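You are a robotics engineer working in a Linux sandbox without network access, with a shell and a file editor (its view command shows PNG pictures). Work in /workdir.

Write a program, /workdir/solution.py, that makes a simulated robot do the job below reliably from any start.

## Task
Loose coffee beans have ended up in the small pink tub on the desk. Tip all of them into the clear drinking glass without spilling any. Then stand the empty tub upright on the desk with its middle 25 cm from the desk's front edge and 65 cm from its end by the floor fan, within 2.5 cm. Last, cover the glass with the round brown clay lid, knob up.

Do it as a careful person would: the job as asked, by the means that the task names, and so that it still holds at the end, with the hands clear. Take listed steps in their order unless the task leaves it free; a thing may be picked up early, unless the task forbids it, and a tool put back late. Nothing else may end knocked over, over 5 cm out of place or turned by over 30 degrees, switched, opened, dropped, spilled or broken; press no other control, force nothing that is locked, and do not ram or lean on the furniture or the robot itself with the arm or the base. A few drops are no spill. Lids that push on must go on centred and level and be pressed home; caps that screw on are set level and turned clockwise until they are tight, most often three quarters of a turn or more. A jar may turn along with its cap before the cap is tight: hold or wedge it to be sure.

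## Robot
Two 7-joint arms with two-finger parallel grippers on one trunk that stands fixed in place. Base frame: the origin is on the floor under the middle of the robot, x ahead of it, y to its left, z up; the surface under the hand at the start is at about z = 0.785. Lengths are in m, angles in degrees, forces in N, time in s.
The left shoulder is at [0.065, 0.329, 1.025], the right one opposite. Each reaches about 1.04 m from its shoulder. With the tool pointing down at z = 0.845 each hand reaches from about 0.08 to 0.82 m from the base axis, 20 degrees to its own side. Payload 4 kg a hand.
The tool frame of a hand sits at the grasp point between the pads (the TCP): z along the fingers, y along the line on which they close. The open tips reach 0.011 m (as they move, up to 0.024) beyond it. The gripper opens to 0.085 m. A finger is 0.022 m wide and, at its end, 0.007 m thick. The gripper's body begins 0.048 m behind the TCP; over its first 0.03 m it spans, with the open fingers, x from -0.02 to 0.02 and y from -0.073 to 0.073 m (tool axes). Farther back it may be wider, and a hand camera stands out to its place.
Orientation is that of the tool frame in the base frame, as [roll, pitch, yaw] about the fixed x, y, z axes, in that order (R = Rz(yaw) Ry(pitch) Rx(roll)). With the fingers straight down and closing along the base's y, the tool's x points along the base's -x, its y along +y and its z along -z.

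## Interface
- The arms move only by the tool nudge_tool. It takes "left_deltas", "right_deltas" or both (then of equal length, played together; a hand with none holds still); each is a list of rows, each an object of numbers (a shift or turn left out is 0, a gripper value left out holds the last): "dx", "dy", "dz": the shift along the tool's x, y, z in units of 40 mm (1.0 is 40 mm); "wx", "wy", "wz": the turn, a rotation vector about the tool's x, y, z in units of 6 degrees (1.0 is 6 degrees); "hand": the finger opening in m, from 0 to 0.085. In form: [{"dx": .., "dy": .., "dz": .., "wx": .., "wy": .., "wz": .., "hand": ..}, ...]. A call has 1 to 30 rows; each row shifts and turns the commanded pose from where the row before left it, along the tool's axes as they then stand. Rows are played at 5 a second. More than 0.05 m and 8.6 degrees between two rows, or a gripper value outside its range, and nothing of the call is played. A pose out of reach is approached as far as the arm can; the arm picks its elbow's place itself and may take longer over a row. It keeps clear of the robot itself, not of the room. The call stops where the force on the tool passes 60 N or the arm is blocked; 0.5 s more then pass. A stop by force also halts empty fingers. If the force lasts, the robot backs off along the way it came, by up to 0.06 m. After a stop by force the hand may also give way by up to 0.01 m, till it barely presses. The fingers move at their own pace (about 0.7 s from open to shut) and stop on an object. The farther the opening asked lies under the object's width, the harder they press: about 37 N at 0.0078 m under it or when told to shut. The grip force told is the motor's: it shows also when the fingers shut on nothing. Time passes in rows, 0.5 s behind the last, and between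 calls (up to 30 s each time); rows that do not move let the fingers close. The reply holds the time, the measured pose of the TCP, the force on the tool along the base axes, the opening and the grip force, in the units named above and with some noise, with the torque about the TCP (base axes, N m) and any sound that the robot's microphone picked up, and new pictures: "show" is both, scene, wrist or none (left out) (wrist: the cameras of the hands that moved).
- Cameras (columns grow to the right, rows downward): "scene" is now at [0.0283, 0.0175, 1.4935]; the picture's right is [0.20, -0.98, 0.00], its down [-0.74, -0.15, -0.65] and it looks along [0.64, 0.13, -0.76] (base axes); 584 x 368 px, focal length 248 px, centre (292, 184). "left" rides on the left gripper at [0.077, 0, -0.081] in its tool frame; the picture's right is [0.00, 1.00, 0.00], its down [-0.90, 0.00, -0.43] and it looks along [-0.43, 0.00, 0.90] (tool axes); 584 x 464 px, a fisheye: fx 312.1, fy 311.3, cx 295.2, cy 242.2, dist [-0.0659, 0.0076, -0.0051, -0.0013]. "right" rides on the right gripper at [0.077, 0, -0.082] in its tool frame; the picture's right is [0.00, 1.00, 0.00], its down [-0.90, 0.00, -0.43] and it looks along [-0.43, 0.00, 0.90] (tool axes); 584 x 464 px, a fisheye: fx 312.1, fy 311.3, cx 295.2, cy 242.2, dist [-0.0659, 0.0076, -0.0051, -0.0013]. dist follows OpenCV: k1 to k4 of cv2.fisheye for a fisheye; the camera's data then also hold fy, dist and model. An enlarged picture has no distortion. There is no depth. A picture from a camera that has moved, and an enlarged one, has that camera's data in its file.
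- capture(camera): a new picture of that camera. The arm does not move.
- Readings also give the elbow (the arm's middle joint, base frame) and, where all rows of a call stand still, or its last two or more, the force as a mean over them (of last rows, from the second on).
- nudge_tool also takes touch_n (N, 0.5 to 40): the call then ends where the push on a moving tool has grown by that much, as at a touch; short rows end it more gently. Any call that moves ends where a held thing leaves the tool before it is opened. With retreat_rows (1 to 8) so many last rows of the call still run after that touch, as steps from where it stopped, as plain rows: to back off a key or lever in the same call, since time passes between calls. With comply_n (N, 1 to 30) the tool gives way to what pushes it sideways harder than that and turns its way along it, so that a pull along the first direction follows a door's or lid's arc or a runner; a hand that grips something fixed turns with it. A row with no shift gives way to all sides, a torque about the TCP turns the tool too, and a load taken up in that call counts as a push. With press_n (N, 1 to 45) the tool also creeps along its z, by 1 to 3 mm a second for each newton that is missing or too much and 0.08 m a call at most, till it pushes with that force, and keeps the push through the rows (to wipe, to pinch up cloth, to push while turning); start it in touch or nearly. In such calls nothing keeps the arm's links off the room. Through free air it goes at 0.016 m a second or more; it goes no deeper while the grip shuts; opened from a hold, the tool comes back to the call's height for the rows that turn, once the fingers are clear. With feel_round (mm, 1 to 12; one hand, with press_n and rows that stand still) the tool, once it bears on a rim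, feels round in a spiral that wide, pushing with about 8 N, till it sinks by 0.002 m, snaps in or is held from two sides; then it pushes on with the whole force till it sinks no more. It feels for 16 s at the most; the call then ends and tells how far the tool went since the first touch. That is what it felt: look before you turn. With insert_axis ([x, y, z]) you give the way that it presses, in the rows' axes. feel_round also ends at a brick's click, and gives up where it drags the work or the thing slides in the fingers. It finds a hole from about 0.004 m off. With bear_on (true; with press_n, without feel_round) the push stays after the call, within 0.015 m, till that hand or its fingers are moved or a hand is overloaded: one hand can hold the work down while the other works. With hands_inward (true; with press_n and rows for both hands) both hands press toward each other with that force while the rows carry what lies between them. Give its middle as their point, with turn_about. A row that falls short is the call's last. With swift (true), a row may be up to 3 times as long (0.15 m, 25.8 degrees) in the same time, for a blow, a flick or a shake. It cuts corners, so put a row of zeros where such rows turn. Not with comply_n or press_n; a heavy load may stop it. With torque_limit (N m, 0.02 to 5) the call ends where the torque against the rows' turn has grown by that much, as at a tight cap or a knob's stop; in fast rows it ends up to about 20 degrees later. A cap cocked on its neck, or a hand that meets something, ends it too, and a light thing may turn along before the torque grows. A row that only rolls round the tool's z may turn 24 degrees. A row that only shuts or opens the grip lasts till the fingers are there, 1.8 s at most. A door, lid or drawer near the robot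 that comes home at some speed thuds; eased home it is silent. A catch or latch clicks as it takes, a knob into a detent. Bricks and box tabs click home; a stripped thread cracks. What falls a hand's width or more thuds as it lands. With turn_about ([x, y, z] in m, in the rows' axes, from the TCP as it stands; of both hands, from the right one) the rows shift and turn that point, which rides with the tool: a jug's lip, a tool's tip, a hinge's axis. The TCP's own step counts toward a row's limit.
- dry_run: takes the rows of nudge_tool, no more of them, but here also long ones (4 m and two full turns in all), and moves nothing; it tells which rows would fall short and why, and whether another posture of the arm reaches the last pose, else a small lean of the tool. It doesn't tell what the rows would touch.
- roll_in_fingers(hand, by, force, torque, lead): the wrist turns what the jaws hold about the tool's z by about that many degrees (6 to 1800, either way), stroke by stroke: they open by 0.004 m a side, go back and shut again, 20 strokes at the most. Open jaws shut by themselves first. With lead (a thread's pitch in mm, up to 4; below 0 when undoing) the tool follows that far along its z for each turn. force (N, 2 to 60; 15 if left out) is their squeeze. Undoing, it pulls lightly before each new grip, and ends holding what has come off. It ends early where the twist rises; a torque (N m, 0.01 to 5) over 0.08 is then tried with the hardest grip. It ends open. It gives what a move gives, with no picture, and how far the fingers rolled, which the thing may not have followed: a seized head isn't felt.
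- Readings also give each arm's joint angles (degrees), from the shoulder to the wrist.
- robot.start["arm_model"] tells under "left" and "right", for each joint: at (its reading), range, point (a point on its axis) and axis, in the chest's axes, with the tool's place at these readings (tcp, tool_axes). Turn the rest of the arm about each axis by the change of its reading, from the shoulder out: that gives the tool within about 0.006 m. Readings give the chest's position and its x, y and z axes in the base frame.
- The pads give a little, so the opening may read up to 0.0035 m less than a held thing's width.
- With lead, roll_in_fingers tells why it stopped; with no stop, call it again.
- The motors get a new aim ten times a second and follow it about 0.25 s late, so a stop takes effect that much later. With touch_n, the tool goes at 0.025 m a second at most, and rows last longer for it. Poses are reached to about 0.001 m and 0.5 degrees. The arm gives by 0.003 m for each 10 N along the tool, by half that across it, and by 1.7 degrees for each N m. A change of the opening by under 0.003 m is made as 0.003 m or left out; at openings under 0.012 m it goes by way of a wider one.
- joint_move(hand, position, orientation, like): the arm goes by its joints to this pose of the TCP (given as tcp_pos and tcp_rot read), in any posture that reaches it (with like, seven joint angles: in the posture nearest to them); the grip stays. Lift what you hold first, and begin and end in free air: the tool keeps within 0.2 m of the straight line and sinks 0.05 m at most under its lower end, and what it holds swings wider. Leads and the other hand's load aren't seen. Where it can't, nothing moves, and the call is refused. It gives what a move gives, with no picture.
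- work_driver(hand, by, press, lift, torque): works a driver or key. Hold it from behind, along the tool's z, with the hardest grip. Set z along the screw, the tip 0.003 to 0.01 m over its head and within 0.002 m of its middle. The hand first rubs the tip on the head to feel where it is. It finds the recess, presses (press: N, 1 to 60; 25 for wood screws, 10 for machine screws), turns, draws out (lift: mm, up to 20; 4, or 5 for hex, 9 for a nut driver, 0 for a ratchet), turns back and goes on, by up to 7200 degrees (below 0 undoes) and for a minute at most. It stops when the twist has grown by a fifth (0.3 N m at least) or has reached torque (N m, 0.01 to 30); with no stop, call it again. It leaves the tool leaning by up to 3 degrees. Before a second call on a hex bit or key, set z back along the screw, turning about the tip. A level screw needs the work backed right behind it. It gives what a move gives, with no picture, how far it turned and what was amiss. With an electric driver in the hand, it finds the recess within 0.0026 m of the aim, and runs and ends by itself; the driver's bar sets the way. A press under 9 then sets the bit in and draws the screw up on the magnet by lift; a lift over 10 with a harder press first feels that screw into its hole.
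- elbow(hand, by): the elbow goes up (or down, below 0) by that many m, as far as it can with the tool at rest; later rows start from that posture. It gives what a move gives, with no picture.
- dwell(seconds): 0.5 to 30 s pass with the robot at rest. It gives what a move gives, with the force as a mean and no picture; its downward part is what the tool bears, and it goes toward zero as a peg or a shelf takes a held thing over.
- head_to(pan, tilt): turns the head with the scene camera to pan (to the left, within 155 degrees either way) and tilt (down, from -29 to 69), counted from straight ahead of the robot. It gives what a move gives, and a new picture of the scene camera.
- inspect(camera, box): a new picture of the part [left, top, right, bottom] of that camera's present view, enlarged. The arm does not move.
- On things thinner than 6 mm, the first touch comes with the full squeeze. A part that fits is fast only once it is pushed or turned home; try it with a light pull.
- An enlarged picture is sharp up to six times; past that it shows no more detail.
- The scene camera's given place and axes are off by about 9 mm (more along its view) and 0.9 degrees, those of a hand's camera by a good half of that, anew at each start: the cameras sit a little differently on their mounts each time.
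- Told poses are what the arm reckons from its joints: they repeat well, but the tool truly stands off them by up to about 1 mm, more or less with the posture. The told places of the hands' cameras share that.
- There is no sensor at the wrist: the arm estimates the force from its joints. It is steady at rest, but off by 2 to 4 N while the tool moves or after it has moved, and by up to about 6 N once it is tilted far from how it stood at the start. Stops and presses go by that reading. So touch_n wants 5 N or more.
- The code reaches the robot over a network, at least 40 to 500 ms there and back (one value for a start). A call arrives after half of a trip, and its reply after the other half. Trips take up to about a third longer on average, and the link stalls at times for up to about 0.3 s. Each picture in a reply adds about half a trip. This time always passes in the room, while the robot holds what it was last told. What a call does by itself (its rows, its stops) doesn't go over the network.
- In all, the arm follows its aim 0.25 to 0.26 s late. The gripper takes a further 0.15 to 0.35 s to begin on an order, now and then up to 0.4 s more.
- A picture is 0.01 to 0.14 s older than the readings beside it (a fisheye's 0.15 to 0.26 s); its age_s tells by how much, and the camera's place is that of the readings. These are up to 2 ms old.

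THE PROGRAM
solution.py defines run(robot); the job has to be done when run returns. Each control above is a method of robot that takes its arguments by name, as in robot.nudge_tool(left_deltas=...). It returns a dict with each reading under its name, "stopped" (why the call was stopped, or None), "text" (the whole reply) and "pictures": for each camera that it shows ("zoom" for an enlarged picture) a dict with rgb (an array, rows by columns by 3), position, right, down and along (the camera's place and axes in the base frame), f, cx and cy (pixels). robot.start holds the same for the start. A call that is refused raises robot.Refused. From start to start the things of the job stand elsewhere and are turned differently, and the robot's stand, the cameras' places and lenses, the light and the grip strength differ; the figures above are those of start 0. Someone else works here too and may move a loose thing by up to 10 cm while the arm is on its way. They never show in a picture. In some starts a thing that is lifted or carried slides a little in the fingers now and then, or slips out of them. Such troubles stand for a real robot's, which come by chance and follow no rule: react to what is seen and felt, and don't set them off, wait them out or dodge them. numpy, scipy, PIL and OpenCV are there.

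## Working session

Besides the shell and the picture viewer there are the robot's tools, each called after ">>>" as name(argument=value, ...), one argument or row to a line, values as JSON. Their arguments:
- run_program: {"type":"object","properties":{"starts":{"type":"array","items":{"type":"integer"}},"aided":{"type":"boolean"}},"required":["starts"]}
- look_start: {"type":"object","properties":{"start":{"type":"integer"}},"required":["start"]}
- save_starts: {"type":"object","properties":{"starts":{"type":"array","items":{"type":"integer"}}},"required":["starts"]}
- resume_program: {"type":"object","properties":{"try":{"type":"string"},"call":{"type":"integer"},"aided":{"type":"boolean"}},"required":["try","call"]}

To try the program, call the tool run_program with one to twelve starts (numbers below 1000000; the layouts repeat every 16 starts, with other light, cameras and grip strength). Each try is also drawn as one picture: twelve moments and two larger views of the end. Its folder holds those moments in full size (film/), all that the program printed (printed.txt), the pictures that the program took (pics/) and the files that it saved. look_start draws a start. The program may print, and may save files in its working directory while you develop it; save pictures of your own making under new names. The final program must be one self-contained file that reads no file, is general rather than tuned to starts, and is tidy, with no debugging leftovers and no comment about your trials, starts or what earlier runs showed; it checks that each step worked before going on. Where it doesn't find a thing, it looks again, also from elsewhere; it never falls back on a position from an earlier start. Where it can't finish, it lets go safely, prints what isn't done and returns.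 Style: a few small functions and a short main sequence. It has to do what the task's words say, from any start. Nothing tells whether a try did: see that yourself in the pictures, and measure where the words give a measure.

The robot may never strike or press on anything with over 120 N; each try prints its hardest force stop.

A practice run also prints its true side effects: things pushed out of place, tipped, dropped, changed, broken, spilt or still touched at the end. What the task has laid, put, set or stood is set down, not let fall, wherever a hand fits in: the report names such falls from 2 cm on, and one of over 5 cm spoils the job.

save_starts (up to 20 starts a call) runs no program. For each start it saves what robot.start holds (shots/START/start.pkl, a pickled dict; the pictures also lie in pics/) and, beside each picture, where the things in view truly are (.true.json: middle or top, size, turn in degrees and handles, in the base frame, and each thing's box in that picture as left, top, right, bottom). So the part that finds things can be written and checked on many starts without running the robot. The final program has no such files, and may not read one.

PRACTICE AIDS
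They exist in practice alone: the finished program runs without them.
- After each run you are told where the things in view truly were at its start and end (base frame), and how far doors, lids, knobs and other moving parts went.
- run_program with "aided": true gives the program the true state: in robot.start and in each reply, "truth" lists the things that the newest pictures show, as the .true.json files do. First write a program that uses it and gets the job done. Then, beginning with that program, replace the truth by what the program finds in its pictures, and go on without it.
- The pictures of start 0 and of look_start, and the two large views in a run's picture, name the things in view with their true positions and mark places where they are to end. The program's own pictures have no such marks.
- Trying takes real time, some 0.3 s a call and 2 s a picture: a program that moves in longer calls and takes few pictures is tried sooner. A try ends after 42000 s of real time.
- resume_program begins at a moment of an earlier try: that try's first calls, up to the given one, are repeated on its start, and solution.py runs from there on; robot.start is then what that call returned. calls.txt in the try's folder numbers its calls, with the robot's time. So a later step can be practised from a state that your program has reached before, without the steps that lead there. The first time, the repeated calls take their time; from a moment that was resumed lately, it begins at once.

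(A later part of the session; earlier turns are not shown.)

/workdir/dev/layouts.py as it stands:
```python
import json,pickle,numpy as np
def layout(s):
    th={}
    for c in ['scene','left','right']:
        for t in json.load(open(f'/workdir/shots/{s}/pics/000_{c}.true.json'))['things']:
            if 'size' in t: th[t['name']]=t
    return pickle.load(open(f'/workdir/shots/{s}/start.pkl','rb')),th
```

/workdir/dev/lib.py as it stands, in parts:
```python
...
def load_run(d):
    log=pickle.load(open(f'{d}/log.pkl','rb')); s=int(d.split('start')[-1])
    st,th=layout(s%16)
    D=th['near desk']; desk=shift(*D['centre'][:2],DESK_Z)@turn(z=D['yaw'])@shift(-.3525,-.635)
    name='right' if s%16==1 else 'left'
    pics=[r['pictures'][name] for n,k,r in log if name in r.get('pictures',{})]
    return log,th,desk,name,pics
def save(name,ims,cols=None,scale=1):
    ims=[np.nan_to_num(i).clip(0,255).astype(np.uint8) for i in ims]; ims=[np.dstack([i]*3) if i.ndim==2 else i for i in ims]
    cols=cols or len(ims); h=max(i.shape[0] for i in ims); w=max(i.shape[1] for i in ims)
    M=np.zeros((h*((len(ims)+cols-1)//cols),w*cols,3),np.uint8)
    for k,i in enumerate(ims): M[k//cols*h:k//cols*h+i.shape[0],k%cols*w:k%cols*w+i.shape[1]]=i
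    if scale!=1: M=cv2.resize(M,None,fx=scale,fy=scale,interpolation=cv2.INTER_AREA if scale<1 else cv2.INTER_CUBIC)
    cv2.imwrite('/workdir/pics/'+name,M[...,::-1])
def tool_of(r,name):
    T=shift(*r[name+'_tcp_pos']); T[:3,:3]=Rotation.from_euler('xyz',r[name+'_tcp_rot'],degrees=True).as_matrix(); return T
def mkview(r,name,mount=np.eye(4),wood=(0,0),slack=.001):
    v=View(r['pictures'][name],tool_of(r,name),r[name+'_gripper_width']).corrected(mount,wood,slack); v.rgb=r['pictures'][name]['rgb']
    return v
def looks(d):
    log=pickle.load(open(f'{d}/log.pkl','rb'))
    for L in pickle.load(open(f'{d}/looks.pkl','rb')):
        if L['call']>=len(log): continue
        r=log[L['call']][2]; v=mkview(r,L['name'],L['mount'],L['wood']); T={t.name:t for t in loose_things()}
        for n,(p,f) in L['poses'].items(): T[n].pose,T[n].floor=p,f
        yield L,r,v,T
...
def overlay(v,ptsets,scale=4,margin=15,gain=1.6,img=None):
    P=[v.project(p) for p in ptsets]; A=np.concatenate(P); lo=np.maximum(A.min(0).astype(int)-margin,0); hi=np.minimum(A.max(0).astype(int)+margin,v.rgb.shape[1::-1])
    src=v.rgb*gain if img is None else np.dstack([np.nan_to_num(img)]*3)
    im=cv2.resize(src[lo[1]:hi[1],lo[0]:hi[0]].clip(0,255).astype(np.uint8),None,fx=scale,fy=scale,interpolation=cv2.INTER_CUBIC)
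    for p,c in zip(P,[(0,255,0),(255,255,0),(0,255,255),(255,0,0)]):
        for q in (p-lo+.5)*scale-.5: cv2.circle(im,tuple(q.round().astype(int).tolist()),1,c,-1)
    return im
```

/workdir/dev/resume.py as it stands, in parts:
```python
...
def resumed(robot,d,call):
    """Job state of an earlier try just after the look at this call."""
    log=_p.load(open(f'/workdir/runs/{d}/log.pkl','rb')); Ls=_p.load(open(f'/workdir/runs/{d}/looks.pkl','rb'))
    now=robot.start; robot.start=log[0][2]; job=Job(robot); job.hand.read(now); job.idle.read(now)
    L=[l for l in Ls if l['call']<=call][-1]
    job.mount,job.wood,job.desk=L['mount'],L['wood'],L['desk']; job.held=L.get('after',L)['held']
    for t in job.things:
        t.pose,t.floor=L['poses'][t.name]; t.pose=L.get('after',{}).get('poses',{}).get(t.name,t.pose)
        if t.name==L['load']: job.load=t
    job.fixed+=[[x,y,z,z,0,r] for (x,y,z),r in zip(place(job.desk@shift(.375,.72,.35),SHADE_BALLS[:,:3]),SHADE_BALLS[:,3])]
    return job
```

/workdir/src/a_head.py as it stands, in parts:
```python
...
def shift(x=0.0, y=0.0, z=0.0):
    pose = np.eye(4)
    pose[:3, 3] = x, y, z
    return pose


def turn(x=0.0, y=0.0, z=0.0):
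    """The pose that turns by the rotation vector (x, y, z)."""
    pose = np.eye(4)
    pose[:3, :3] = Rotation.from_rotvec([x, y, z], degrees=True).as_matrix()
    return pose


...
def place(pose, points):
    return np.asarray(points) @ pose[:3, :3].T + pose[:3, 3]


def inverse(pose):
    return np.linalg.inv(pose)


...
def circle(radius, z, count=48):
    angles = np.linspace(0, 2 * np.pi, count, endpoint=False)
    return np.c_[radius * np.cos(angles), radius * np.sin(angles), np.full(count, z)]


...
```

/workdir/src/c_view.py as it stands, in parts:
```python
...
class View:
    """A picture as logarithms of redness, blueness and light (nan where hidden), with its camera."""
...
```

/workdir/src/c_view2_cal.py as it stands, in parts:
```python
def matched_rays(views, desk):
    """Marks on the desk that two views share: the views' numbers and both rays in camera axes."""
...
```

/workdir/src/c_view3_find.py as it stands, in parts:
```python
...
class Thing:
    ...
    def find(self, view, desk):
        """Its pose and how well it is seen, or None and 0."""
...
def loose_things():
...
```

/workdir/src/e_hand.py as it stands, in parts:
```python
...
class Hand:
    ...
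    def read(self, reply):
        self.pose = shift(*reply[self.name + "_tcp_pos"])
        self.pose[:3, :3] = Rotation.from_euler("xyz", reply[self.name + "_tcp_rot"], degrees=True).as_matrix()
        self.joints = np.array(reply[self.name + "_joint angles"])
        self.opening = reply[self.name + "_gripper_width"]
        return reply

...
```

View /workdir/runs/016_start43/film.png

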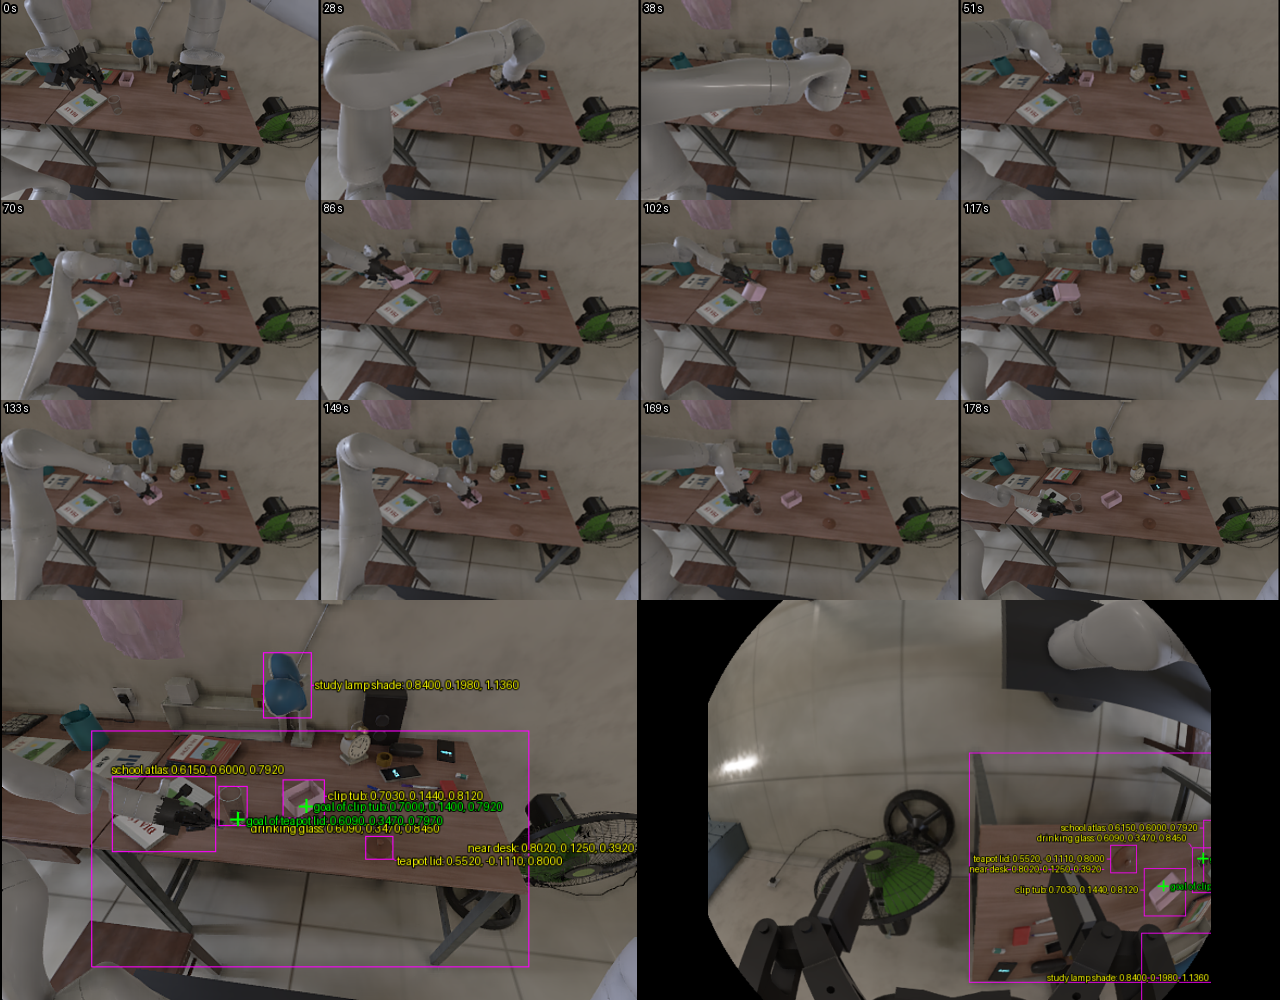

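```bash
cd /workdir; cat > dev/timeline.py <<'E'
exec(open('/workdir/dev/lib.py').read())
log=pickle.load(open(sys.argv[1]+'/log.pkl','rb'))
last={}
for i,(n,k,r) in enumerate(log):
    name='left' if 'right_deltas' not in k and k.get('hand')!='right' else 'right'
    o=f"{i} t{r['t']:.1f} {n[:5]} {len(k.get(name+'_deltas',[]))} {r[name+'_tcp_pos']} w{r[name+'_gripper_width']*1000:.1f} F{r[name+'_ft_force']} {'PIC' if r.get('pictures') else ''} {(r.get('stopped') or '')[:40]}"
    for t in r.get('truth',[]) or []:
        if t['name'] in('clip tub','drinking glass','teapot lid'):
            v=(t['centre'],t.get('yaw'),t.get('tilt'))
            if last.get(t['name'])!=v: o+=f" | {t['name'].split()[-1]} {v}"
            last[t['name']]=v
    print(o)
E
python3 dev/timeline.py runs/016_start43
```

```text
0 t0.0 start 0 [0.3536, 0.295, 1.2013] w85.1 F[0.0, 0.0, 0.0] PIC  | tub ([0.893, 0.372, 0.812], 0.0, 0) | glass ([0.588, 0.348, 0.845], 29.0, 0) | lid ([0.509, -0.151, 0.8], -112.0, 0)
1 t12.8 joint 0 [0.2496, -0.5497, 1.2] w85.1 F[-0.4, 1.1, 0.2]  
2 t14.3 nudge 2 [0.3536, 0.2949, 1.2013] w40.3 F[1.0, -0.5, 0.8]  
3 t27.6 joint 0 [0.5378, -0.0572, 1.0949] w40.3 F[1.8, -1.2, 0.7]  
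4 t28.4 nudge 1 [0.5378, -0.0571, 1.0951] w40.3 F[1.7, -1.0, 0.3] PIC 
5 t32.2 joint 0 [0.5382, -0.0576, 1.0952] w40.3 F[1.2, -1.0, -0.1]  
6 t33.0 nudge 1 [0.5382, -0.0575, 1.0953] w40.3 F[1.1, -1.0, 0.0] PIC 
7 t37.6 joint 0 [0.5275, 0.0527, 1.2348] w40.3 F[1.9, -3.0, 0.9]  
8 t38.4 nudge 1 [0.5275, 0.0528, 1.2351] w40.3 F[2.1, -3.1, 0.7] PIC 
9 t45.5 joint 0 [0.5377, 0.3025, 1.095] w40.3 F[-0.6, -1.8, 0.1]  
10 t46.3 nudge 1 [0.5373, 0.3025, 1.095] w40.3 F[-0.3, -2.0, 0.5] PIC 
11 t50.1 joint 0 [0.5369, 0.3029, 1.0952] w40.3 F[0.9, -2.4, -0.2]  
12 t50.9 nudge 1 [0.5369, 0.3029, 1.0953] w40.3 F[0.9, -2.4, -0.2] PIC 
13 t63.8 nudge 16 [0.84, 0.3256, 0.8879] w40.3 F[0.2, -1.4, 0.1]  
14 t64.6 nudge 1 [0.8397, 0.3256, 0.8879] w40.3 F[0.3, -1.4, 0.4] PIC 
15 t65.8 nudge 2 [0.8564, 0.3328, 0.8677] w40.3 F[0.0, -1.9, 1.3]  
16 t68.5 nudge 11 [0.8828, 0.3314, 0.8363] w40.3 F[0.0, -2.2, 1.8]  
17 t70.3 nudge 2 [0.8827, 0.3314, 0.8363] w2.9 F[0.2, -2.3, 1.8]   | tub ([0.893, 0.37, 0.813], -1.0, 0)
18 t71.7 nudge 4 [0.882, 0.3316, 0.8666] w2.9 F[0.9, -2.7, 0.2]   | tub ([0.893, 0.371, 0.843], -1.0, 0)
19 t72.5 nudge 1 [0.8822, 0.3316, 0.866] w2.9 F[0.9, -2.7, 0.3] PIC 
20 t79.2 nudge 25 [0.424, 0.4928, 0.975] w2.9 F[0.2, -0.9, 0.2]   | tub ([0.464, 0.481, 0.949], -90.0, 2)
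21 t80.0 nudge 1 [0.4243, 0.4928, 0.9748] w2.9 F[0.0, -0.9, 0.3] PIC  | tub ([0.465, 0.481, 0.949], -90.0, 2)
22 t82.7 nudge 8 [0.5447, 0.522, 0.9918] w2.9 F[0.2, -0.8, -0.2]   | tub ([0.58, 0.543, 0.965], -42.0, 2)
23 t83.5 nudge 1 [0.5444, 0.5217, 0.9916] w2.9 F[0.3, -1.1, -0.5] PIC  | tub ([0.58, 0.542, 0.965], -42.0, 2)
24 t85.5 nudge 5 [0.5528, 0.4754, 1.0832] w2.9 F[0.5, -1.8, 0.6]   | tub ([0.588, 0.497, 1.053], -40.0, 3)
25 t86.3 nudge 1 [0.5528, 0.4759, 1.0828] w2.9 F[0.3, -1.9, 0.9] PIC  | tub ([0.587, 0.498, 1.052], -40.0, 3)
26 t89.8 nudge 9 [0.3758, 0.3977, 0.986] w2.9 F[-0.1, 0.5, -0.5]   | tub ([0.415, 0.408, 0.951], -60.0, 2)
27 t90.6 nudge 1 [0.3761, 0.3979, 0.9859] w2.9 F[-0.1, 0.3, -0.6] PIC  | tub ([0.416, 0.408, 0.951], -60.0, 2)
28 t95.7 nudge 21 [0.5428, 0.306, 1.0469] w2.9 F[-0.7, -0.1, 0.2]   | tub ([0.525, 0.319, 0.997], -18.0, 51)
29 t96.4 nudge 1 [0.5428, 0.3061, 1.0469] w2.9 F[-0.7, -0.4, 0.1] PIC  | tub ([0.525, 0.32, 0.997], -18.0, 51)
30 t101.5 nudge 21 [0.588, 0.3262, 1.037] w2.9 F[-1.1, -0.2, -0.1]   | tub ([0.557, 0.311, 0.994], -9.0, 76)
31 t102.3 nudge 1 [0.5883, 0.3261, 1.0364] w2.9 F[-1.1, 0.0, 0.2] PIC  | tub ([0.557, 0.311, 0.993], -9.0, 76)
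32 t107.2 nudge 21 [0.5991, 0.3597, 1.0167] w2.9 F[-1.3, -0.1, 0.7]   | tub ([0.572, 0.324, 0.984], -10.0, 94)
33 t107.9 nudge 1 [0.5992, 0.3596, 1.0168] w2.9 F[-1.3, 0.1, 0.6] PIC 
34 t112.0 nudge 17 [0.6045, 0.3926, 0.9981] w2.9 F[-0.7, 0.2, 0.5]   | tub ([0.577, 0.347, 0.98], -29.0, 115)
35 t112.8 nudge 1 [0.6043, 0.3922, 0.9981] w2.9 F[-0.5, -0.1, 0.6] PIC  | tub ([0.576, 0.347, 0.98], -29.0, 115)
36 t116.9 nudge 17 [0.6019, 0.4145, 0.9732] w2.9 F[-0.3, 1.4, 1.7]   | tub ([0.574, 0.366, 0.972], -41.0, 135)
37 t117.6 nudge 1 [0.6018, 0.4142, 0.9735] w2.9 F[-0.4, 1.5, 1.6] PIC 
38 t124.3 nudge 30 [0.5178, 0.3023, 1.0446] w2.9 F[1.2, -0.2, 0.1]   | tub ([0.506, 0.32, 0.995], -21.0, 45)
39 t127.8 nudge 14 [0.37, 0.3993, 0.9916] w2.9 F[-0.5, -1.9, -0.3]   | tub ([0.41, 0.407, 0.952], -61.0, 4)
40 t133.1 nudge 21 [0.6689, 0.1237, 0.8848] w2.9 F[-0.5, -0.7, 1.0]   | tub ([0.705, 0.143, 0.846], -45.0, 4)
41 t133.9 nudge 1 [0.6686, 0.1239, 0.8848] w2.9 F[-0.4, -0.5, 0.7] PIC 
42 t135.2 nudge 3 [0.6689, 0.1231, 0.8631] w2.9 F[0.1, -1.0, 0.8]   | tub ([0.703, 0.144, 0.823], -45.0, 0)
43 t138.9 nudge 16 [0.6692, 0.1227, 0.8522] w2.9 F[0.3, -0.8, 5.4]   | tub ([0.703, 0.143, 0.812], -46.0, 0)
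44 t139.9 nudge 2 [0.6687, 0.1236, 0.8839] w2.9 F[-0.6, -0.7, -0.3]   | tub ([0.702, 0.144, 0.844], -45.0, 0)
45 t141.1 nudge 1 [0.6679, 0.1224, 0.8885] w2.9 F[-0.5, -0.8, -0.7]   | tub ([0.701, 0.144, 0.849], -45.0, 1)
46 t141.8 nudge 1 [0.6676, 0.1222, 0.8882] w2.9 F[-0.4, -1.1, -0.9] PIC  | tub ([0.701, 0.144, 0.848], -45.0, 1)
47 t143.4 nudge 4 [0.6688, 0.1232, 0.8621] w2.9 F[-0.4, -1.5, 0.6]   | tub ([0.703, 0.144, 0.823], -46.0, 0)
48 t147.2 nudge 15 [0.6691, 0.1234, 0.8519] w2.9 F[0.2, -0.5, 2.1]  stopped in row 15 (left hand): the force | tub ([0.703, 0.144, 0.813], -46.0, 0)
49 t148.7 nudge 2 [0.6691, 0.1234, 0.8519] w40.0 F[0.2, -0.1, 1.3]   | tub ([0.703, 0.144, 0.812], -45.0, 0)
50 t150.5 nudge 6 [0.6422, 0.1504, 0.9113] w40.0 F[1.6, -1.9, -0.3]  
51 t151.3 nudge 1 [0.6425, 0.1502, 0.9109] w40.0 F[1.7, -1.8, -0.3] PIC 
52 t155.2 nudge 13 [0.5093, -0.1209, 0.8974] w40.0 F[0.8, -0.9, 0.1]  
53 t155.9 nudge 1 [0.508, -0.1212, 0.8976] w40.0 F[0.9, -1.2, 0.7] PIC 
54 t157.0 nudge 2 [0.5074, -0.1352, 0.8669] w40.0 F[0.1, -0.7, 0.8]   | lid ([0.54, -0.122, 0.8], -110.0, 0)
55 t159.6 nudge 10 [0.5085, -0.143, 0.8288] w40.0 F[0.7, -0.1, 1.3]   | lid ([0.552, -0.111, 0.8], -110.0, 0)
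56 t161.2 nudge 2 [0.5086, -0.1429, 0.8288] w0.0 F[1.0, 0.3, 1.1]  
57 t162.5 nudge 4 [0.5081, -0.1424, 0.859] w0.0 F[1.0, -1.5, 0.8]  
58 t163.3 nudge 1 [0.5082, -0.1424, 0.859] w0.0 F[1.0, -1.7, 0.6] PIC 
59 t168.5 nudge 20 [0.4874, 0.335, 0.9793] w0.0 F[0.1, -2.1, 0.6]  
60 t169.3 nudge 1 [0.4878, 0.3344, 0.979] w0.0 F[0.1, -2.1, 0.8] PIC 
61 t170.7 nudge 1 [0.4893, 0.3354, 0.9782] w0.0 F[0.6, -2.5, 0.8]  
62 t171.5 nudge 1 [0.4893, 0.3354, 0.9782] w0.0 F[0.3, -2.2, 0.5] PIC 
63 t174.4 nudge 10 [0.5858, 0.3104, 0.9184] w0.0 F[-13.0, 0.7, 35.8]   | glass ([0.605, 0.348, 0.845], 34.0, 0)
64 t178.3 nudge 15 [0.502, 0.3563, 0.8924] w0.0 F[-0.3, 1.1, 0.4]   | glass ([0.609, 0.347, 0.845], 34.0, 0)
```

```bash
cd /workdir; cat > dev/truemount.py <<'E'
exec(open('/workdir/dev/lib.py').read())
import warnings; warnings.simplefilter('ignore')
NAMES={'tub':'clip tub','glass':'drinking glass','lid':'teapot lid'}
def vec(M): return np.r_[M[:3,3]*1000,Rotation.from_matrix(M[:3,:3]).as_rotvec(degrees=True)]
def true_mount(d):
    log=pickle.load(open(f'{d}/log.pkl','rb')); Ls=pickle.load(open(f'{d}/looks.pkl','rb'))
    tr=[];cur={}
    for n,k,r in log:
        cur={**cur,**{t['name']:t for t in r.get('truth',[]) or []}}; tr.append(cur)
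    obs=[]; name=Ls[0]['name']; M=Ls[0]['mount']
    T={t.name:t for t in loose_things()}
    def add(v,told,n,P,t):
        c=np.array(t['centre'])
        if n=='glass': a,b=place(P,[0,0,.12]),c+[0,0,.06]
        elif n=='lid': a,b=place(P,[0,0,-.0245]),c+[0,0,-.0135]
        else: a,b=place(P,[0,0,-.0275]),c
        obs.append((told,place(inverse(told@M),a),b,n))
    for L in Ls:
        if 'after' not in L: continue
        r=log[L['call']][2]; told=View(r['pictures'][name]).pose
        for n,P in L['after']['poses'].items(): add(None,told,n,P,tr[L['call']][NAMES[n]])
        if L['load']=='tub' and r[name+'_gripper_width']>.001: add(None,told,'held',tool_of(r,name)@L['after']['held'],tr[L['call']]['clip tub'])
    for i,(n,k,r) in enumerate(log[1:Ls[0]['call']],1):
        if name in r.get('pictures',{}):
            v=mkview(r,name,M,Ls[0]['wood']); told=View(r['pictures'][name]).pose
            for n,th in T.items():
                P,s=th.find(v,Ls[0]['desk'])
                if P is not None: add(v,told,n,P,tr[i][NAMES[n]])
    def res(x):
        Mx=shift(*x[:3]/1000)@turn(*x[3:]); out=[]
        for told,a,b,n in obs:
            q=place(inverse(told@Mx),b); e=q-a; u=a/np.linalg.norm(a); e=e-u*(e@u)*(.7 if n=='held' else 1)
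            out.append(e*1000/(0.6+2*np.linalg.norm(a)))
        return np.concatenate(out)
    s=least_squares(res,vec(M),loss='cauchy')
    return s.x,vec(M),np.median(np.abs(s.fun)),len(obs)
if __name__=='__main__':
    try: out=pickle.load(open('/workdir/dev/mounts.pkl','rb'))
    except: out={}
    for d in sys.argv[1:]:
        try: x,m,e,n=true_mount(d)
        except Exception as ex: print(d,ex); continue
        out[os.path.basename(d)]=x; print(d[-12:],'true',x.round(2),'cal-true',(m-x).round(2),round(e,2),n)
    pickle.dump(out,open('/workdir/dev/mounts.pkl','wb'))
E
python3 dev/truemount.py runs/016_start*
```

```text
/016_start32 true [ 0.52 -3.8  -7.11 -0.45 -0.05 -0.15] cal-true [ 1.32  4.63 -1.99  0.36 -0.01 -0.11] 0.44 35
runs/016_start33 list index out of range
/016_start34 true [ 5.03  7.41 -2.37 -0.84 -0.26  0.39] cal-true [ 1.36  1.31 -0.08  0.21 -0.11 -0.02] 0.12 11
/016_start35 true [-7.08  4.43 -6.35 -0.27 -0.22  0.63] cal-true [ 0.59  1.12 -0.27  0.27 -0.03  0.12] 0.25 28
/016_start36 true [-0.13  2.27 -2.96  0.26  0.29 -0.17] cal-true [ 0.81  1.74  0.56  0.13 -0.16  0.06] 0.2 34
/016_start37 true [ 0.11 -0.46 -1.34 -0.12  0.04 -0.06] cal-true [-0.35 -0.2   0.04  0.01  0.02  0.09] 0.26 25
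/016_start38 true [ 3.28  0.92 -0.97  0.72  0.2   0.17] cal-true [ 1.7  -1.75 -5.82 -0.17 -0.04 -0.26] 1.05 35
/016_start39 true [ 6.34  1.35  2.71 -0.2  -0.29 -0.19] cal-true [-0.83  3.7  -2.96  0.16  0.05  0.01] 0.21 12
/016_start40 true [-2.65  0.6  -8.81  0.41  0.1  -0.45] cal-true [ 1.89  1.77 -0.27  0.16 -0.21 -0.11] 0.32 36
/016_start41 true [ 3.22  2.11 -2.93 -0.02  0.19 -0.88] cal-true [ 0.92  1.99 -0.89  0.26 -0.1   0.04] 0.22 36
/016_start42 true [-1.12 -3.76 -0.75  0.17 -0.16 -0.38] cal-true [ 0.64  2.95 -0.87  0.38 -0.09 -0.1 ] 0.31 33
/016_start43 true [-3.33 -2.33 13.82 -0.44  0.2   0.01] cal-true [-0.15  4.68  4.96  0.21 -0.35  0.17] 0.56 36
```

```bash
cd /workdir; cat > dev/cal2.py <<'E'
exec(open('/workdir/dev/lib.py').read())
import warnings; warnings.simplefilter('ignore')
TM=pickle.load(open('/workdir/dev/mounts.pkl','rb'))
def mnt(x): return shift(*np.array(x[:3])/1000)@turn(*x[3:])
def vec(M): return np.r_[M[:3,3]*1000,Rotation.from_matrix(M[:3,:3]).as_rotvec(degrees=True)]
def data(d):
    log=pickle.load(open(f'/workdir/runs/{d}/log.pkl','rb')); Ls=pickle.load(open(f'/workdir/runs/{d}/looks.pkl','rb')); name=Ls[0]['name']
    rs=[r for n,k,r in log[1:Ls[0]['call']] if name in r.get('pictures',{})]
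    return rs,name,Ls[0]
if __name__=='__main__':
  import matplotlib; matplotlib.use('Agg'); import matplotlib.pyplot as plt
  fig,ax=plt.subplots(2,4,figsize=(16,9))
  for k,d in enumerate(['016_start32','016_start38','016_start43','016_start42']):
    rs,name,L=data(d); views=[mkview(r,name,slack=.006) for r in rs]
    numbers,rays=matched_rays(views,L['desk'])
    cams=np.array([v.pose for v in views])[numbers]@mnt(TM[d]); w=(cams[...,:3,:3]@rays[...,None])[...,0]; w/=np.linalg.norm(w,axis=-1,keepdims=True); o=cams[...,:3,3]
    A=(np.eye(3)-w[...,None]*w[...,None,:]); X=np.linalg.solve(A.sum(1),(A@o[...,None]).sum(1))[...,0]
    X=place(inverse(L['desk']),X)
    s=ax[0,k].scatter(X[:,1],X[:,0],c=X[:,2]*1000,vmin=-10,vmax=30,cmap='jet',s=8); ax[0,k].set_xlim(1.5,0); ax[0,k].set_ylim(0,.75)
    ax[1,k].hist(X[:,2]*1000,np.arange(-15,50,1)); print(d,len(X),{tuple(p):int((numbers==p).all(1).sum()) for p in np.unique(numbers,axis=0).tolist()})
  plt.savefig('/workdir/pics/crop.png',dpi=80)
E
python3 dev/cal2.py
```

```text
Traceback (most recent call last):
  File "/workdir/dev/cal2.py", line 11, in <module>
    import matplotlib; matplotlib.use('Agg'); import matplotlib.pyplot as plt
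    ^^^^^^^^^^^^^^^^^
ModuleNotFoundError: No module named 'matplotlib'
```

View /workdir/pics/crop.png

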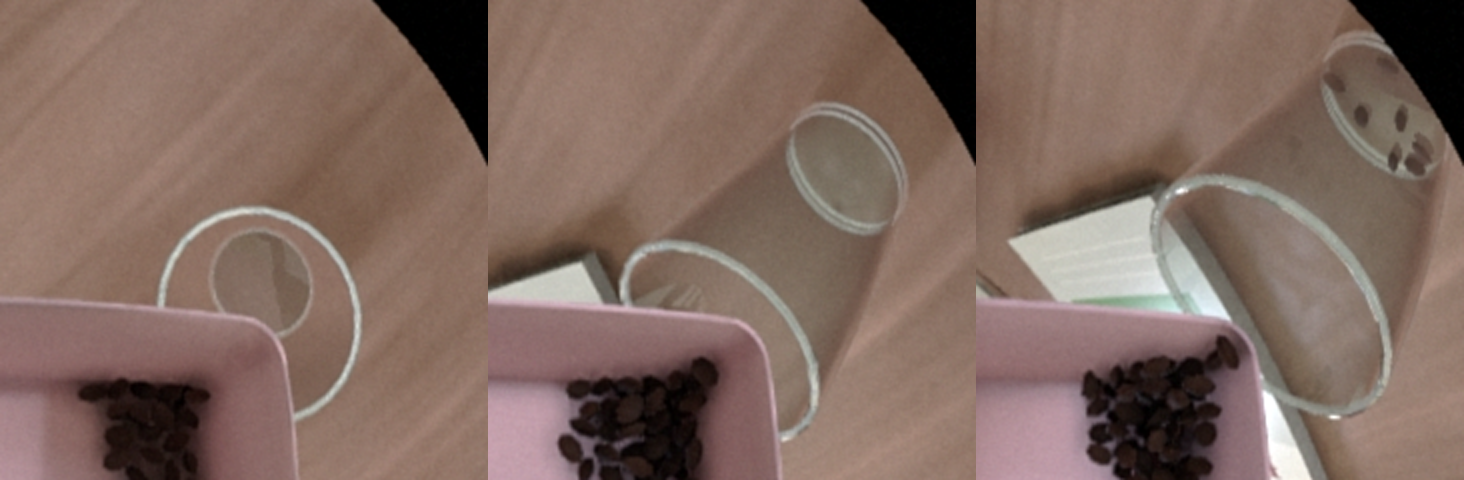

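```bash
cd /workdir; python3 - <<'E'
import re
s=open('dev/cal2.py').read()
s=s.replace("  import matplotlib; matplotlib.use('Agg'); import matplotlib.pyplot as plt\n  fig,ax=plt.subplots(2,4,figsize=(16,9))\n","  ims=[]\n")
i=s.index("    s=ax[0,k]")
s=s[:i]+"""    im=np.full((380,750,3),255,np.uint8)
    for x,y,z in X:
        c=cv2.applyColorMap(np.uint8([[np.clip((z*1000+10)/40*255,0,255)]]),cv2.COLORMAP_JET)[0,0,::-1].tolist(); cv2.circle(im,(int(750-y*500),int(380-x*500)),3,c,-1)
    ims.append(im); print(d,len(X),{tuple(p):int((numbers==p).all(1).sum()) for p in np.unique(numbers,axis=0).tolist()}); print(np.histogram(X[:,2]*1000,np.arange(-10,30,2))[0])
  save('crop.png',ims,2)
"""
open('dev/cal2.py','w').write(s)
E
python3 dev/cal2.py
```

```text
016_start32 335 {(1, 0): 52, (2, 0): 49, (2, 1): 56, (3, 0): 4, (3, 1): 8, (3, 2): 56, (4, 0): 20, (4, 1): 20, (4, 2): 41, (4, 3): 29}
[ 5  2  4  6 13 21 24 26 20 23 16 10  8  4 14 11  6 11  7]
016_start38 353 {(1, 0): 59, (2, 0): 51, (2, 1): 47, (3, 0): 3, (3, 1): 22, (3, 2): 43, (4, 0): 31, (4, 1): 29, (4, 2): 40, (4, 3): 28}
[ 5 11 12 11 12 15 19 21 26 17 11  6 13 12  6 16 10 22  9]
016_start43 329 {(1, 0): 50, (2, 0): 38, (2, 1): 41, (3, 0): 17, (3, 1): 24, (3, 2): 58, (4, 0): 25, (4, 1): 19, (4, 2): 33, (4, 3): 24}
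[ 5  8  8 12 14  7  3  4  8 17 20 31 24  8  9  8 15 14 14]
016_start42 388 {(1, 0): 55, (2, 0): 43, (2, 1): 57, (3, 0): 3, (3, 1): 33, (3, 2): 52, (4, 0): 34, (4, 1): 31, (4, 2): 41, (4, 3): 39}
[ 1  1  0  1  1  3  9 14 20 26 29 21 28 29 14  5 12  5  6]
```

View /workdir/pics/crop.png

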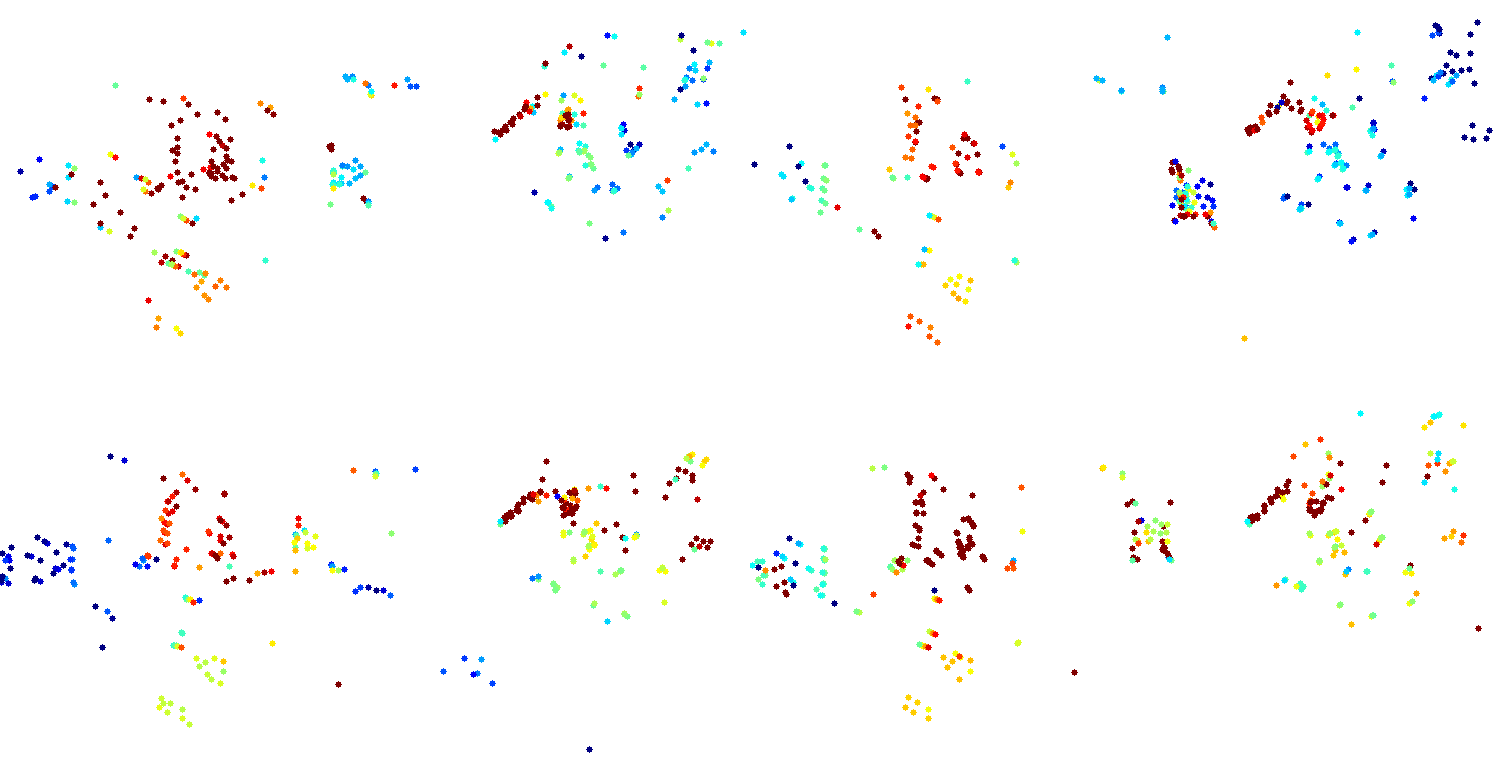

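```bash
cd /workdir; python3 - <<'E'
s=open('dev/truemount.py').read()
s=s.replace("""            q=place(inverse(told@Mx),b); e=q-a;""","""            a=lens(a,x[6:]); q=place(inverse(told@Mx),b); e=q-a;""").replace("turn(*x[3:]); out","turn(*x[3:6]); out")
s=s.replace("def true_mount(d):","""def lens(a,p):
    if not len(p): return a
    r=np.hypot(a[0],a[1]); th=np.arctan2(r,a[2]); t2=th*(1+p[0]/100+(p[1]/100*th**2 if len(p)>1 else 0))
    return np.r_[a[:2]/r*np.sin(t2),np.cos(t2)]*np.linalg.norm(a)
def true_mount(d):""")
s=s.replace("    return s.x,vec(M)","""    for extra in (1,2):
        s2=least_squares(res,np.r_[s.x,np.zeros(extra)],loss='cauchy'); print('    ',s2.x.round(2),round(s.cost,1),'->',round(s2.cost,1))
    return s.x,vec(M)""")
open('dev/truemount.py','w').write(s)
E
python3 dev/truemount.py runs/016_start{32,35,36,38,40,41,42,43}; python3 - <<'E'
import pickle
for s in (32,35,36,38,40,41,42,43):
    r=pickle.load(open(f'/workdir/runs/016_start{s}/log.pkl','rb'))[0][2]['pictures']['left']; print(s,{k:v for k,v in r.items() if k in('f','fy','cx','cy','dist','age_s')},r['rgb'].shape)
E
```

```text
     [ 0.52 -3.83 -6.92 -0.46 -0.05 -0.15  0.08] 32.1 -> 32.0
     [ 0.88 -3.84 -7.09 -0.47 -0.12 -0.16 -0.49  0.93] 32.1 -> 31.0
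/016_start32 true [ 0.52 -3.8  -7.11 -0.45 -0.05 -0.15] cal-true [ 1.32  4.63 -1.99  0.36 -0.01 -0.11] 0.44 35
     [-6.97  4.56 -7.1  -0.23 -0.25  0.62 -0.39] 11.2 -> 10.7
     [-6.81  4.69 -6.81 -0.19 -0.26  0.6  -0.75  0.96] 11.2 -> 10.4
/016_start35 true [-7.08  4.43 -6.35 -0.27 -0.22  0.63] cal-true [ 0.59  1.12 -0.27  0.27 -0.03  0.12] 0.25 28
     [-0.14  2.3  -3.07  0.27  0.29 -0.17 -0.05] 13.8 -> 13.8
     [-0.13  2.3  -3.08  0.27  0.29 -0.17 -0.07  0.05] 13.8 -> 13.8
/016_start36 true [-0.13  2.27 -2.96  0.26  0.29 -0.17] cal-true [ 0.81  1.74  0.56  0.13 -0.16  0.06] 0.2 34
     [ 2.99  2.2  -4.04  1.02  0.23  0.14 -1.4 ] 58.0 -> 54.5
     [ 2.27  1.68 -4.    0.95  0.38  0.13 -0.62 -1.55] 58.0 -> 54.3
/016_start38 true [ 3.28  0.92 -0.97  0.72  0.2   0.17] cal-true [ 1.7  -1.75 -5.82 -0.17 -0.04 -0.26] 1.05 35
     [-2.6   0.68 -9.12  0.44  0.09 -0.45 -0.14] 11.4 -> 11.3
     [-2.69  0.71 -9.15  0.45  0.11 -0.45 -0.32  0.31] 11.4 -> 11.2
/016_start40 true [-2.65  0.6  -8.81  0.41  0.1  -0.45] cal-true [ 1.89  1.77 -0.27  0.16 -0.21 -0.11] 0.32 36
     [ 3.14  2.19 -3.23  0.    0.2  -0.88 -0.12] 5.0 -> 4.9
     [ 3.28  2.21 -3.51  0.01  0.17 -0.88 -0.51  0.66] 5.0 -> 4.5
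/016_start41 true [ 3.22  2.11 -2.93 -0.02  0.19 -0.88] cal-true [ 0.92  1.99 -0.89  0.26 -0.1   0.04] 0.22 36
     [-1.12 -3.75 -0.83  0.17 -0.16 -0.38 -0.03] 9.3 -> 9.3
     [-1.13 -3.75 -0.81  0.17 -0.15 -0.38  0.02 -0.12] 9.3 -> 9.3
/016_start42 true [-1.12 -3.76 -0.75  0.17 -0.16 -0.38] cal-true [ 0.64  2.95 -0.87  0.38 -0.09 -0.1 ] 0.31 33
     [-3.2  -2.4  14.16 -0.46  0.15  0.01  0.17] 26.8 -> 26.6
     [-2.46 -2.3  13.44 -0.45 -0.02  0.02 -0.89  1.36] 26.8 -> 24.5
/016_start43 true [-3.33 -2.33 13.82 -0.44  0.2   0.01] cal-true [-0.15  4.68  4.96  0.21 -0.35  0.17] 0.56 36
32 {'f': 312.1, 'cx': 295.2, 'cy': 242.2, 'fy': 311.3, 'dist': array([-0.0659,  0.0076, -0.0051, -0.0013]), 'age_s': 0.194} (464, 584, 3)
35 {'f': 312.1, 'cx': 295.2, 'cy': 242.2, 'fy': 311.3, 'dist': array([-0.0659,  0.0076, -0.0051, -0.0013]), 'age_s': 0.188} (464, 584, 3)
36 {'f': 312.1, 'cx': 295.2, 'cy': 242.2, 'fy': 311.3, 'dist': array([-0.0659,  0.0076, -0.0051, -0.0013]), 'age_s': 0.226} (464, 584, 3)
38 {'f': 312.1, 'cx': 295.2, 'cy': 242.2, 'fy': 311.3, 'dist': array([-0.0659,  0.0076, -0.0051, -0.0013]), 'age_s': 0.206} (464, 584, 3)
40 {'f': 312.1, 'cx': 295.2, 'cy': 242.2, 'fy': 311.3, 'dist': array([-0.0659,  0.0076, -0.0051, -0.0013]), 'age_s': 0.238} (464, 584, 3)
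41 {'f': 312.1, 'cx': 295.2, 'cy': 242.2, 'fy': 311.3, 'dist': array([-0.0659,  0.0076, -0.0051, -0.0013]), 'age_s': 0.175} (464, 584, 3)
42 {'f': 312.1, 'cx': 295.2, 'cy': 242.2, 'fy': 311.3, 'dist': array([-0.0659,  0.0076, -0.0051, -0.0013]), 'age_s': 0.237} (464, 584, 3)
43 {'f': 312.1, 'cx': 295.2, 'cy': 242.2, 'fy': 311.3, 'dist': array([-0.0659,  0.0076, -0.0051, -0.0013]), 'age_s': 0.238} (464, 584, 3)
```

```bash
cd /workdir; python3 - <<'E'
import sys
s=open('dev/truemount.py').read().split("if __name__")[0]
s=s.replace("    for extra in (1,2):","    for o,e in zip(obs,s.fun.reshape(-1,3)): print(o[3],(o[1]*1000).round(),(e*(.6+2*np.linalg.norm(o[1]))).round(1))\n    for extra in ():")
exec(s)
print(true_mount('runs/016_start38'))
E
```

```text
tub [ 39.  14. 200.] [ 0.3 -2.6  0.1]
held [ 38.  42. 136.] [-0.5 -3.6  0.1]
glass [162. -67. 237.] [-3.3 -1.3  1.9]
lid [ 378. -239.  451.] [-3.1  0.3  2.8]
held [ 38.  42. 137.] [-3.9 -0.  -0. ]
glass [120. -31. 173.] [-2.4  3.7  2.3]
lid [ -20. -297.  343.] [-3.5  4.1  3.3]
held [ 38.  42. 137.] [-3.1  3.5 -0.6]
glass [102. -39. 147.] [0.5 4.1 0.7]
lid [ -43. -182.  424.] [1.4 7.1 3.2]
held [ 38.  42. 135.] [-0.6  3.8 -0.9]
glass [ 87. -29. 132.] [ 1.8  2.9 -0.6]
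lid [  49. -136.  453.] [3.3 6.5 1.6]
held [ 39.  42. 136.] [ 0.5  3.  -1.2]
glass [ 81. -27. 128.] [ 1.4  1.5 -0.5]
lid [  86. -214.  416.] [5.9 5.7 1.7]
held [ 39.  42. 138.] [ 0.8  3.  -1.7]
lid [ 121. -279.  353.] [5.4 3.4 0.8]
held [ 39.  43. 137.] [ 1.7  1.4 -1.7]
lid [244. -27. 235.] [-1.3 -1.   1.3]
held [ 37.  44. 159.] [-4.1 -0.7  0.2]
tub [ 37.  12. 225.] [-3.8 -0.2  0.6]
lid [244. -70. 291.] [-1.9 -1.1  1.3]
lid [ -3.   2. 218.] [-4.4  0.3 -0.1]
glass [  5. -84. 158.] [-4.2 -3.  -1.5]
lid [ -3.  -6. 217.] [-4.1 -2.3 -0.1]
tub [-117. -290.  387.] [ 1.6 -0.1  0.4]
lid [-149.   16.  396.] [ 1.6 -0.4  0.6]
tub [-217. -124.  463.] [ 0.2 -0.5 -0. ]
lid [ 11.  81. 427.] [ 0.5 -1.2  0.2]
tub [ -5. 122. 623.] [-1.5  1.1 -0.2]
tub [  99. -290.  386.] [-0.6 -1.5 -1. ]
glass [ 26.  75. 300.] [-1.8 -1.5  0.5]
lid [326. -86. 350.] [ 0.4 -2.  -0.9]
tub [ 197. -126.  465.] [ 2.3 -0.7 -1.2]
(array([ 3.27762557,  0.92198614, -0.97158572,  0.71567197,  0.20007905,  0.16680136]), array([ 4.98140593, -0.82351047, -6.79266582,  0.54144132,  0.16344439, -0.09696536]), 1.0529233312108428, 35)
```

```bash
cd /workdir; python3 - <<'E'
s=open('dev/truemount.py').read()
s=s.replace("a=lens(a,x[6:]); q=place(inverse(told@Mx),b)","b=place(shift(*x[6:9]/1000)@turn(*x[9:]),b-[.6,.2,.8])+[.6,.2,.8]; q=place(inverse(told@Mx),b)")
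s=s.replace("s=least_squares(res,vec(M),loss='cauchy')","s=least_squares(res,np.r_[vec(M),np.zeros(6)],loss='cauchy'); print('   base',s.x[6:].round(2),round(s.cost,1)); s.x=s.x[:6]")
s=s.replace("for extra in (1,2):","for extra in ():").replace("        return np.concatenate(out)","        return np.concatenate(out+[x[6:9]/10,x[9:]/.5])")
open('dev/truemount.py','w').write(s)
E
python3 dev/truemount.py runs/016_start{32,35,36,37,38,40,41,42,43}
```

```text
   base [-1.31 -1.07 -0.24 -0.02  0.02 -0.08] 24.1
/016_start32 true [ 0.77 -3.35 -7.62 -0.59  0.04 -0.22] cal-true [ 1.06  4.17 -1.48  0.51 -0.1  -0.04] 0.26 35
   base [ 0.45 -0.17 -0.16 -0.09 -0.06 -0.07] 10.1
/016_start35 true [-6.99  3.91 -5.96 -0.29 -0.2   0.66] cal-true [ 0.5   1.64 -0.66  0.29 -0.05  0.1 ] 0.21 28
   base [ 0.08  0.56 -0.1   0.06 -0.03  0.  ] 12.8
/016_start36 true [ 0.1   2.53 -2.73  0.28  0.22 -0.19] cal-true [ 0.58  1.48  0.34  0.11 -0.09  0.08] 0.13 34
   base [ 0.96 -0.4  -0.36  0.09 -0.09 -0.05] 4.4
/016_start37 true [-0.14 -1.76 -1.5  -0.2   0.13  0.  ] cal-true [-0.1   1.1   0.21  0.09 -0.07  0.02] 0.19 25
   base [-4.48  0.35  0.09  0.06  0.2   0.03] 12.2
/016_start38 true [ 1.1   0.32 -3.22  0.21  0.54  0.16] cal-true [ 3.89 -1.14 -3.57  0.34 -0.37 -0.26] 0.33 35
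   base [ 0.13 -0.43 -0.25  0.19 -0.07 -0.1 ] 8.8
/016_start40 true [-2.43  0.32 -8.24  0.41  0.06 -0.45] cal-true [ 1.67  2.05 -0.84  0.17 -0.17 -0.11] 0.22 36
   base [ 0.25 -0.29 -0.43  0.12 -0.2  -0.04] 3.5
/016_start41 true [ 3.38  1.71 -2.68 -0.03  0.19 -0.85] cal-true [ 0.75  2.39 -1.14  0.26 -0.1   0.01] 0.16 36
   base [ 0.99  0.17 -0.59  0.05 -0.19 -0.02] 4.6
/016_start42 true [-1.21 -3.52 -0.37  0.27 -0.16 -0.39] cal-true [ 0.73  2.71 -1.26  0.28 -0.08 -0.09] 0.19 33
   base [1.17 1.79 0.25 0.07 0.05 0.19] 17.5
/016_start43 true [-4.44 -1.96 13.69 -0.33  0.07 -0.07] cal-true [ 0.96  4.32  5.08  0.11 -0.23  0.24] 0.38 36
```

```bash
cd /workdir; cat > dev/fing.py <<'E'
exec(open('/workdir/dev/cal2.py').read().split("if __name__")[0])
ims=[]
for d in ['016_start32','016_start36','016_start43','016_start41']:
    rs,name,L=data(d); r=rs[0]; v=mkview(r,name,mnt(TM[d])); w=v.opening/2
    pts=[]
    for s in(1,-1):
        pts+=[(x,s*w,z) for x in(.011,-.011) for z in np.arange(-.015,.0225,.003)]+[(.011,s*(w+y),.021) for y in np.arange(0,.008,.002)]
    o=overlay(v,[place(v.tool,np.array(pts))],4,25,2.0); ims.append(o); print(v.opening)
save('crop.png',ims,2)
E
python3 dev/fing.py
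```

```text
0.0396
0.04
0.0403
0.0404
```

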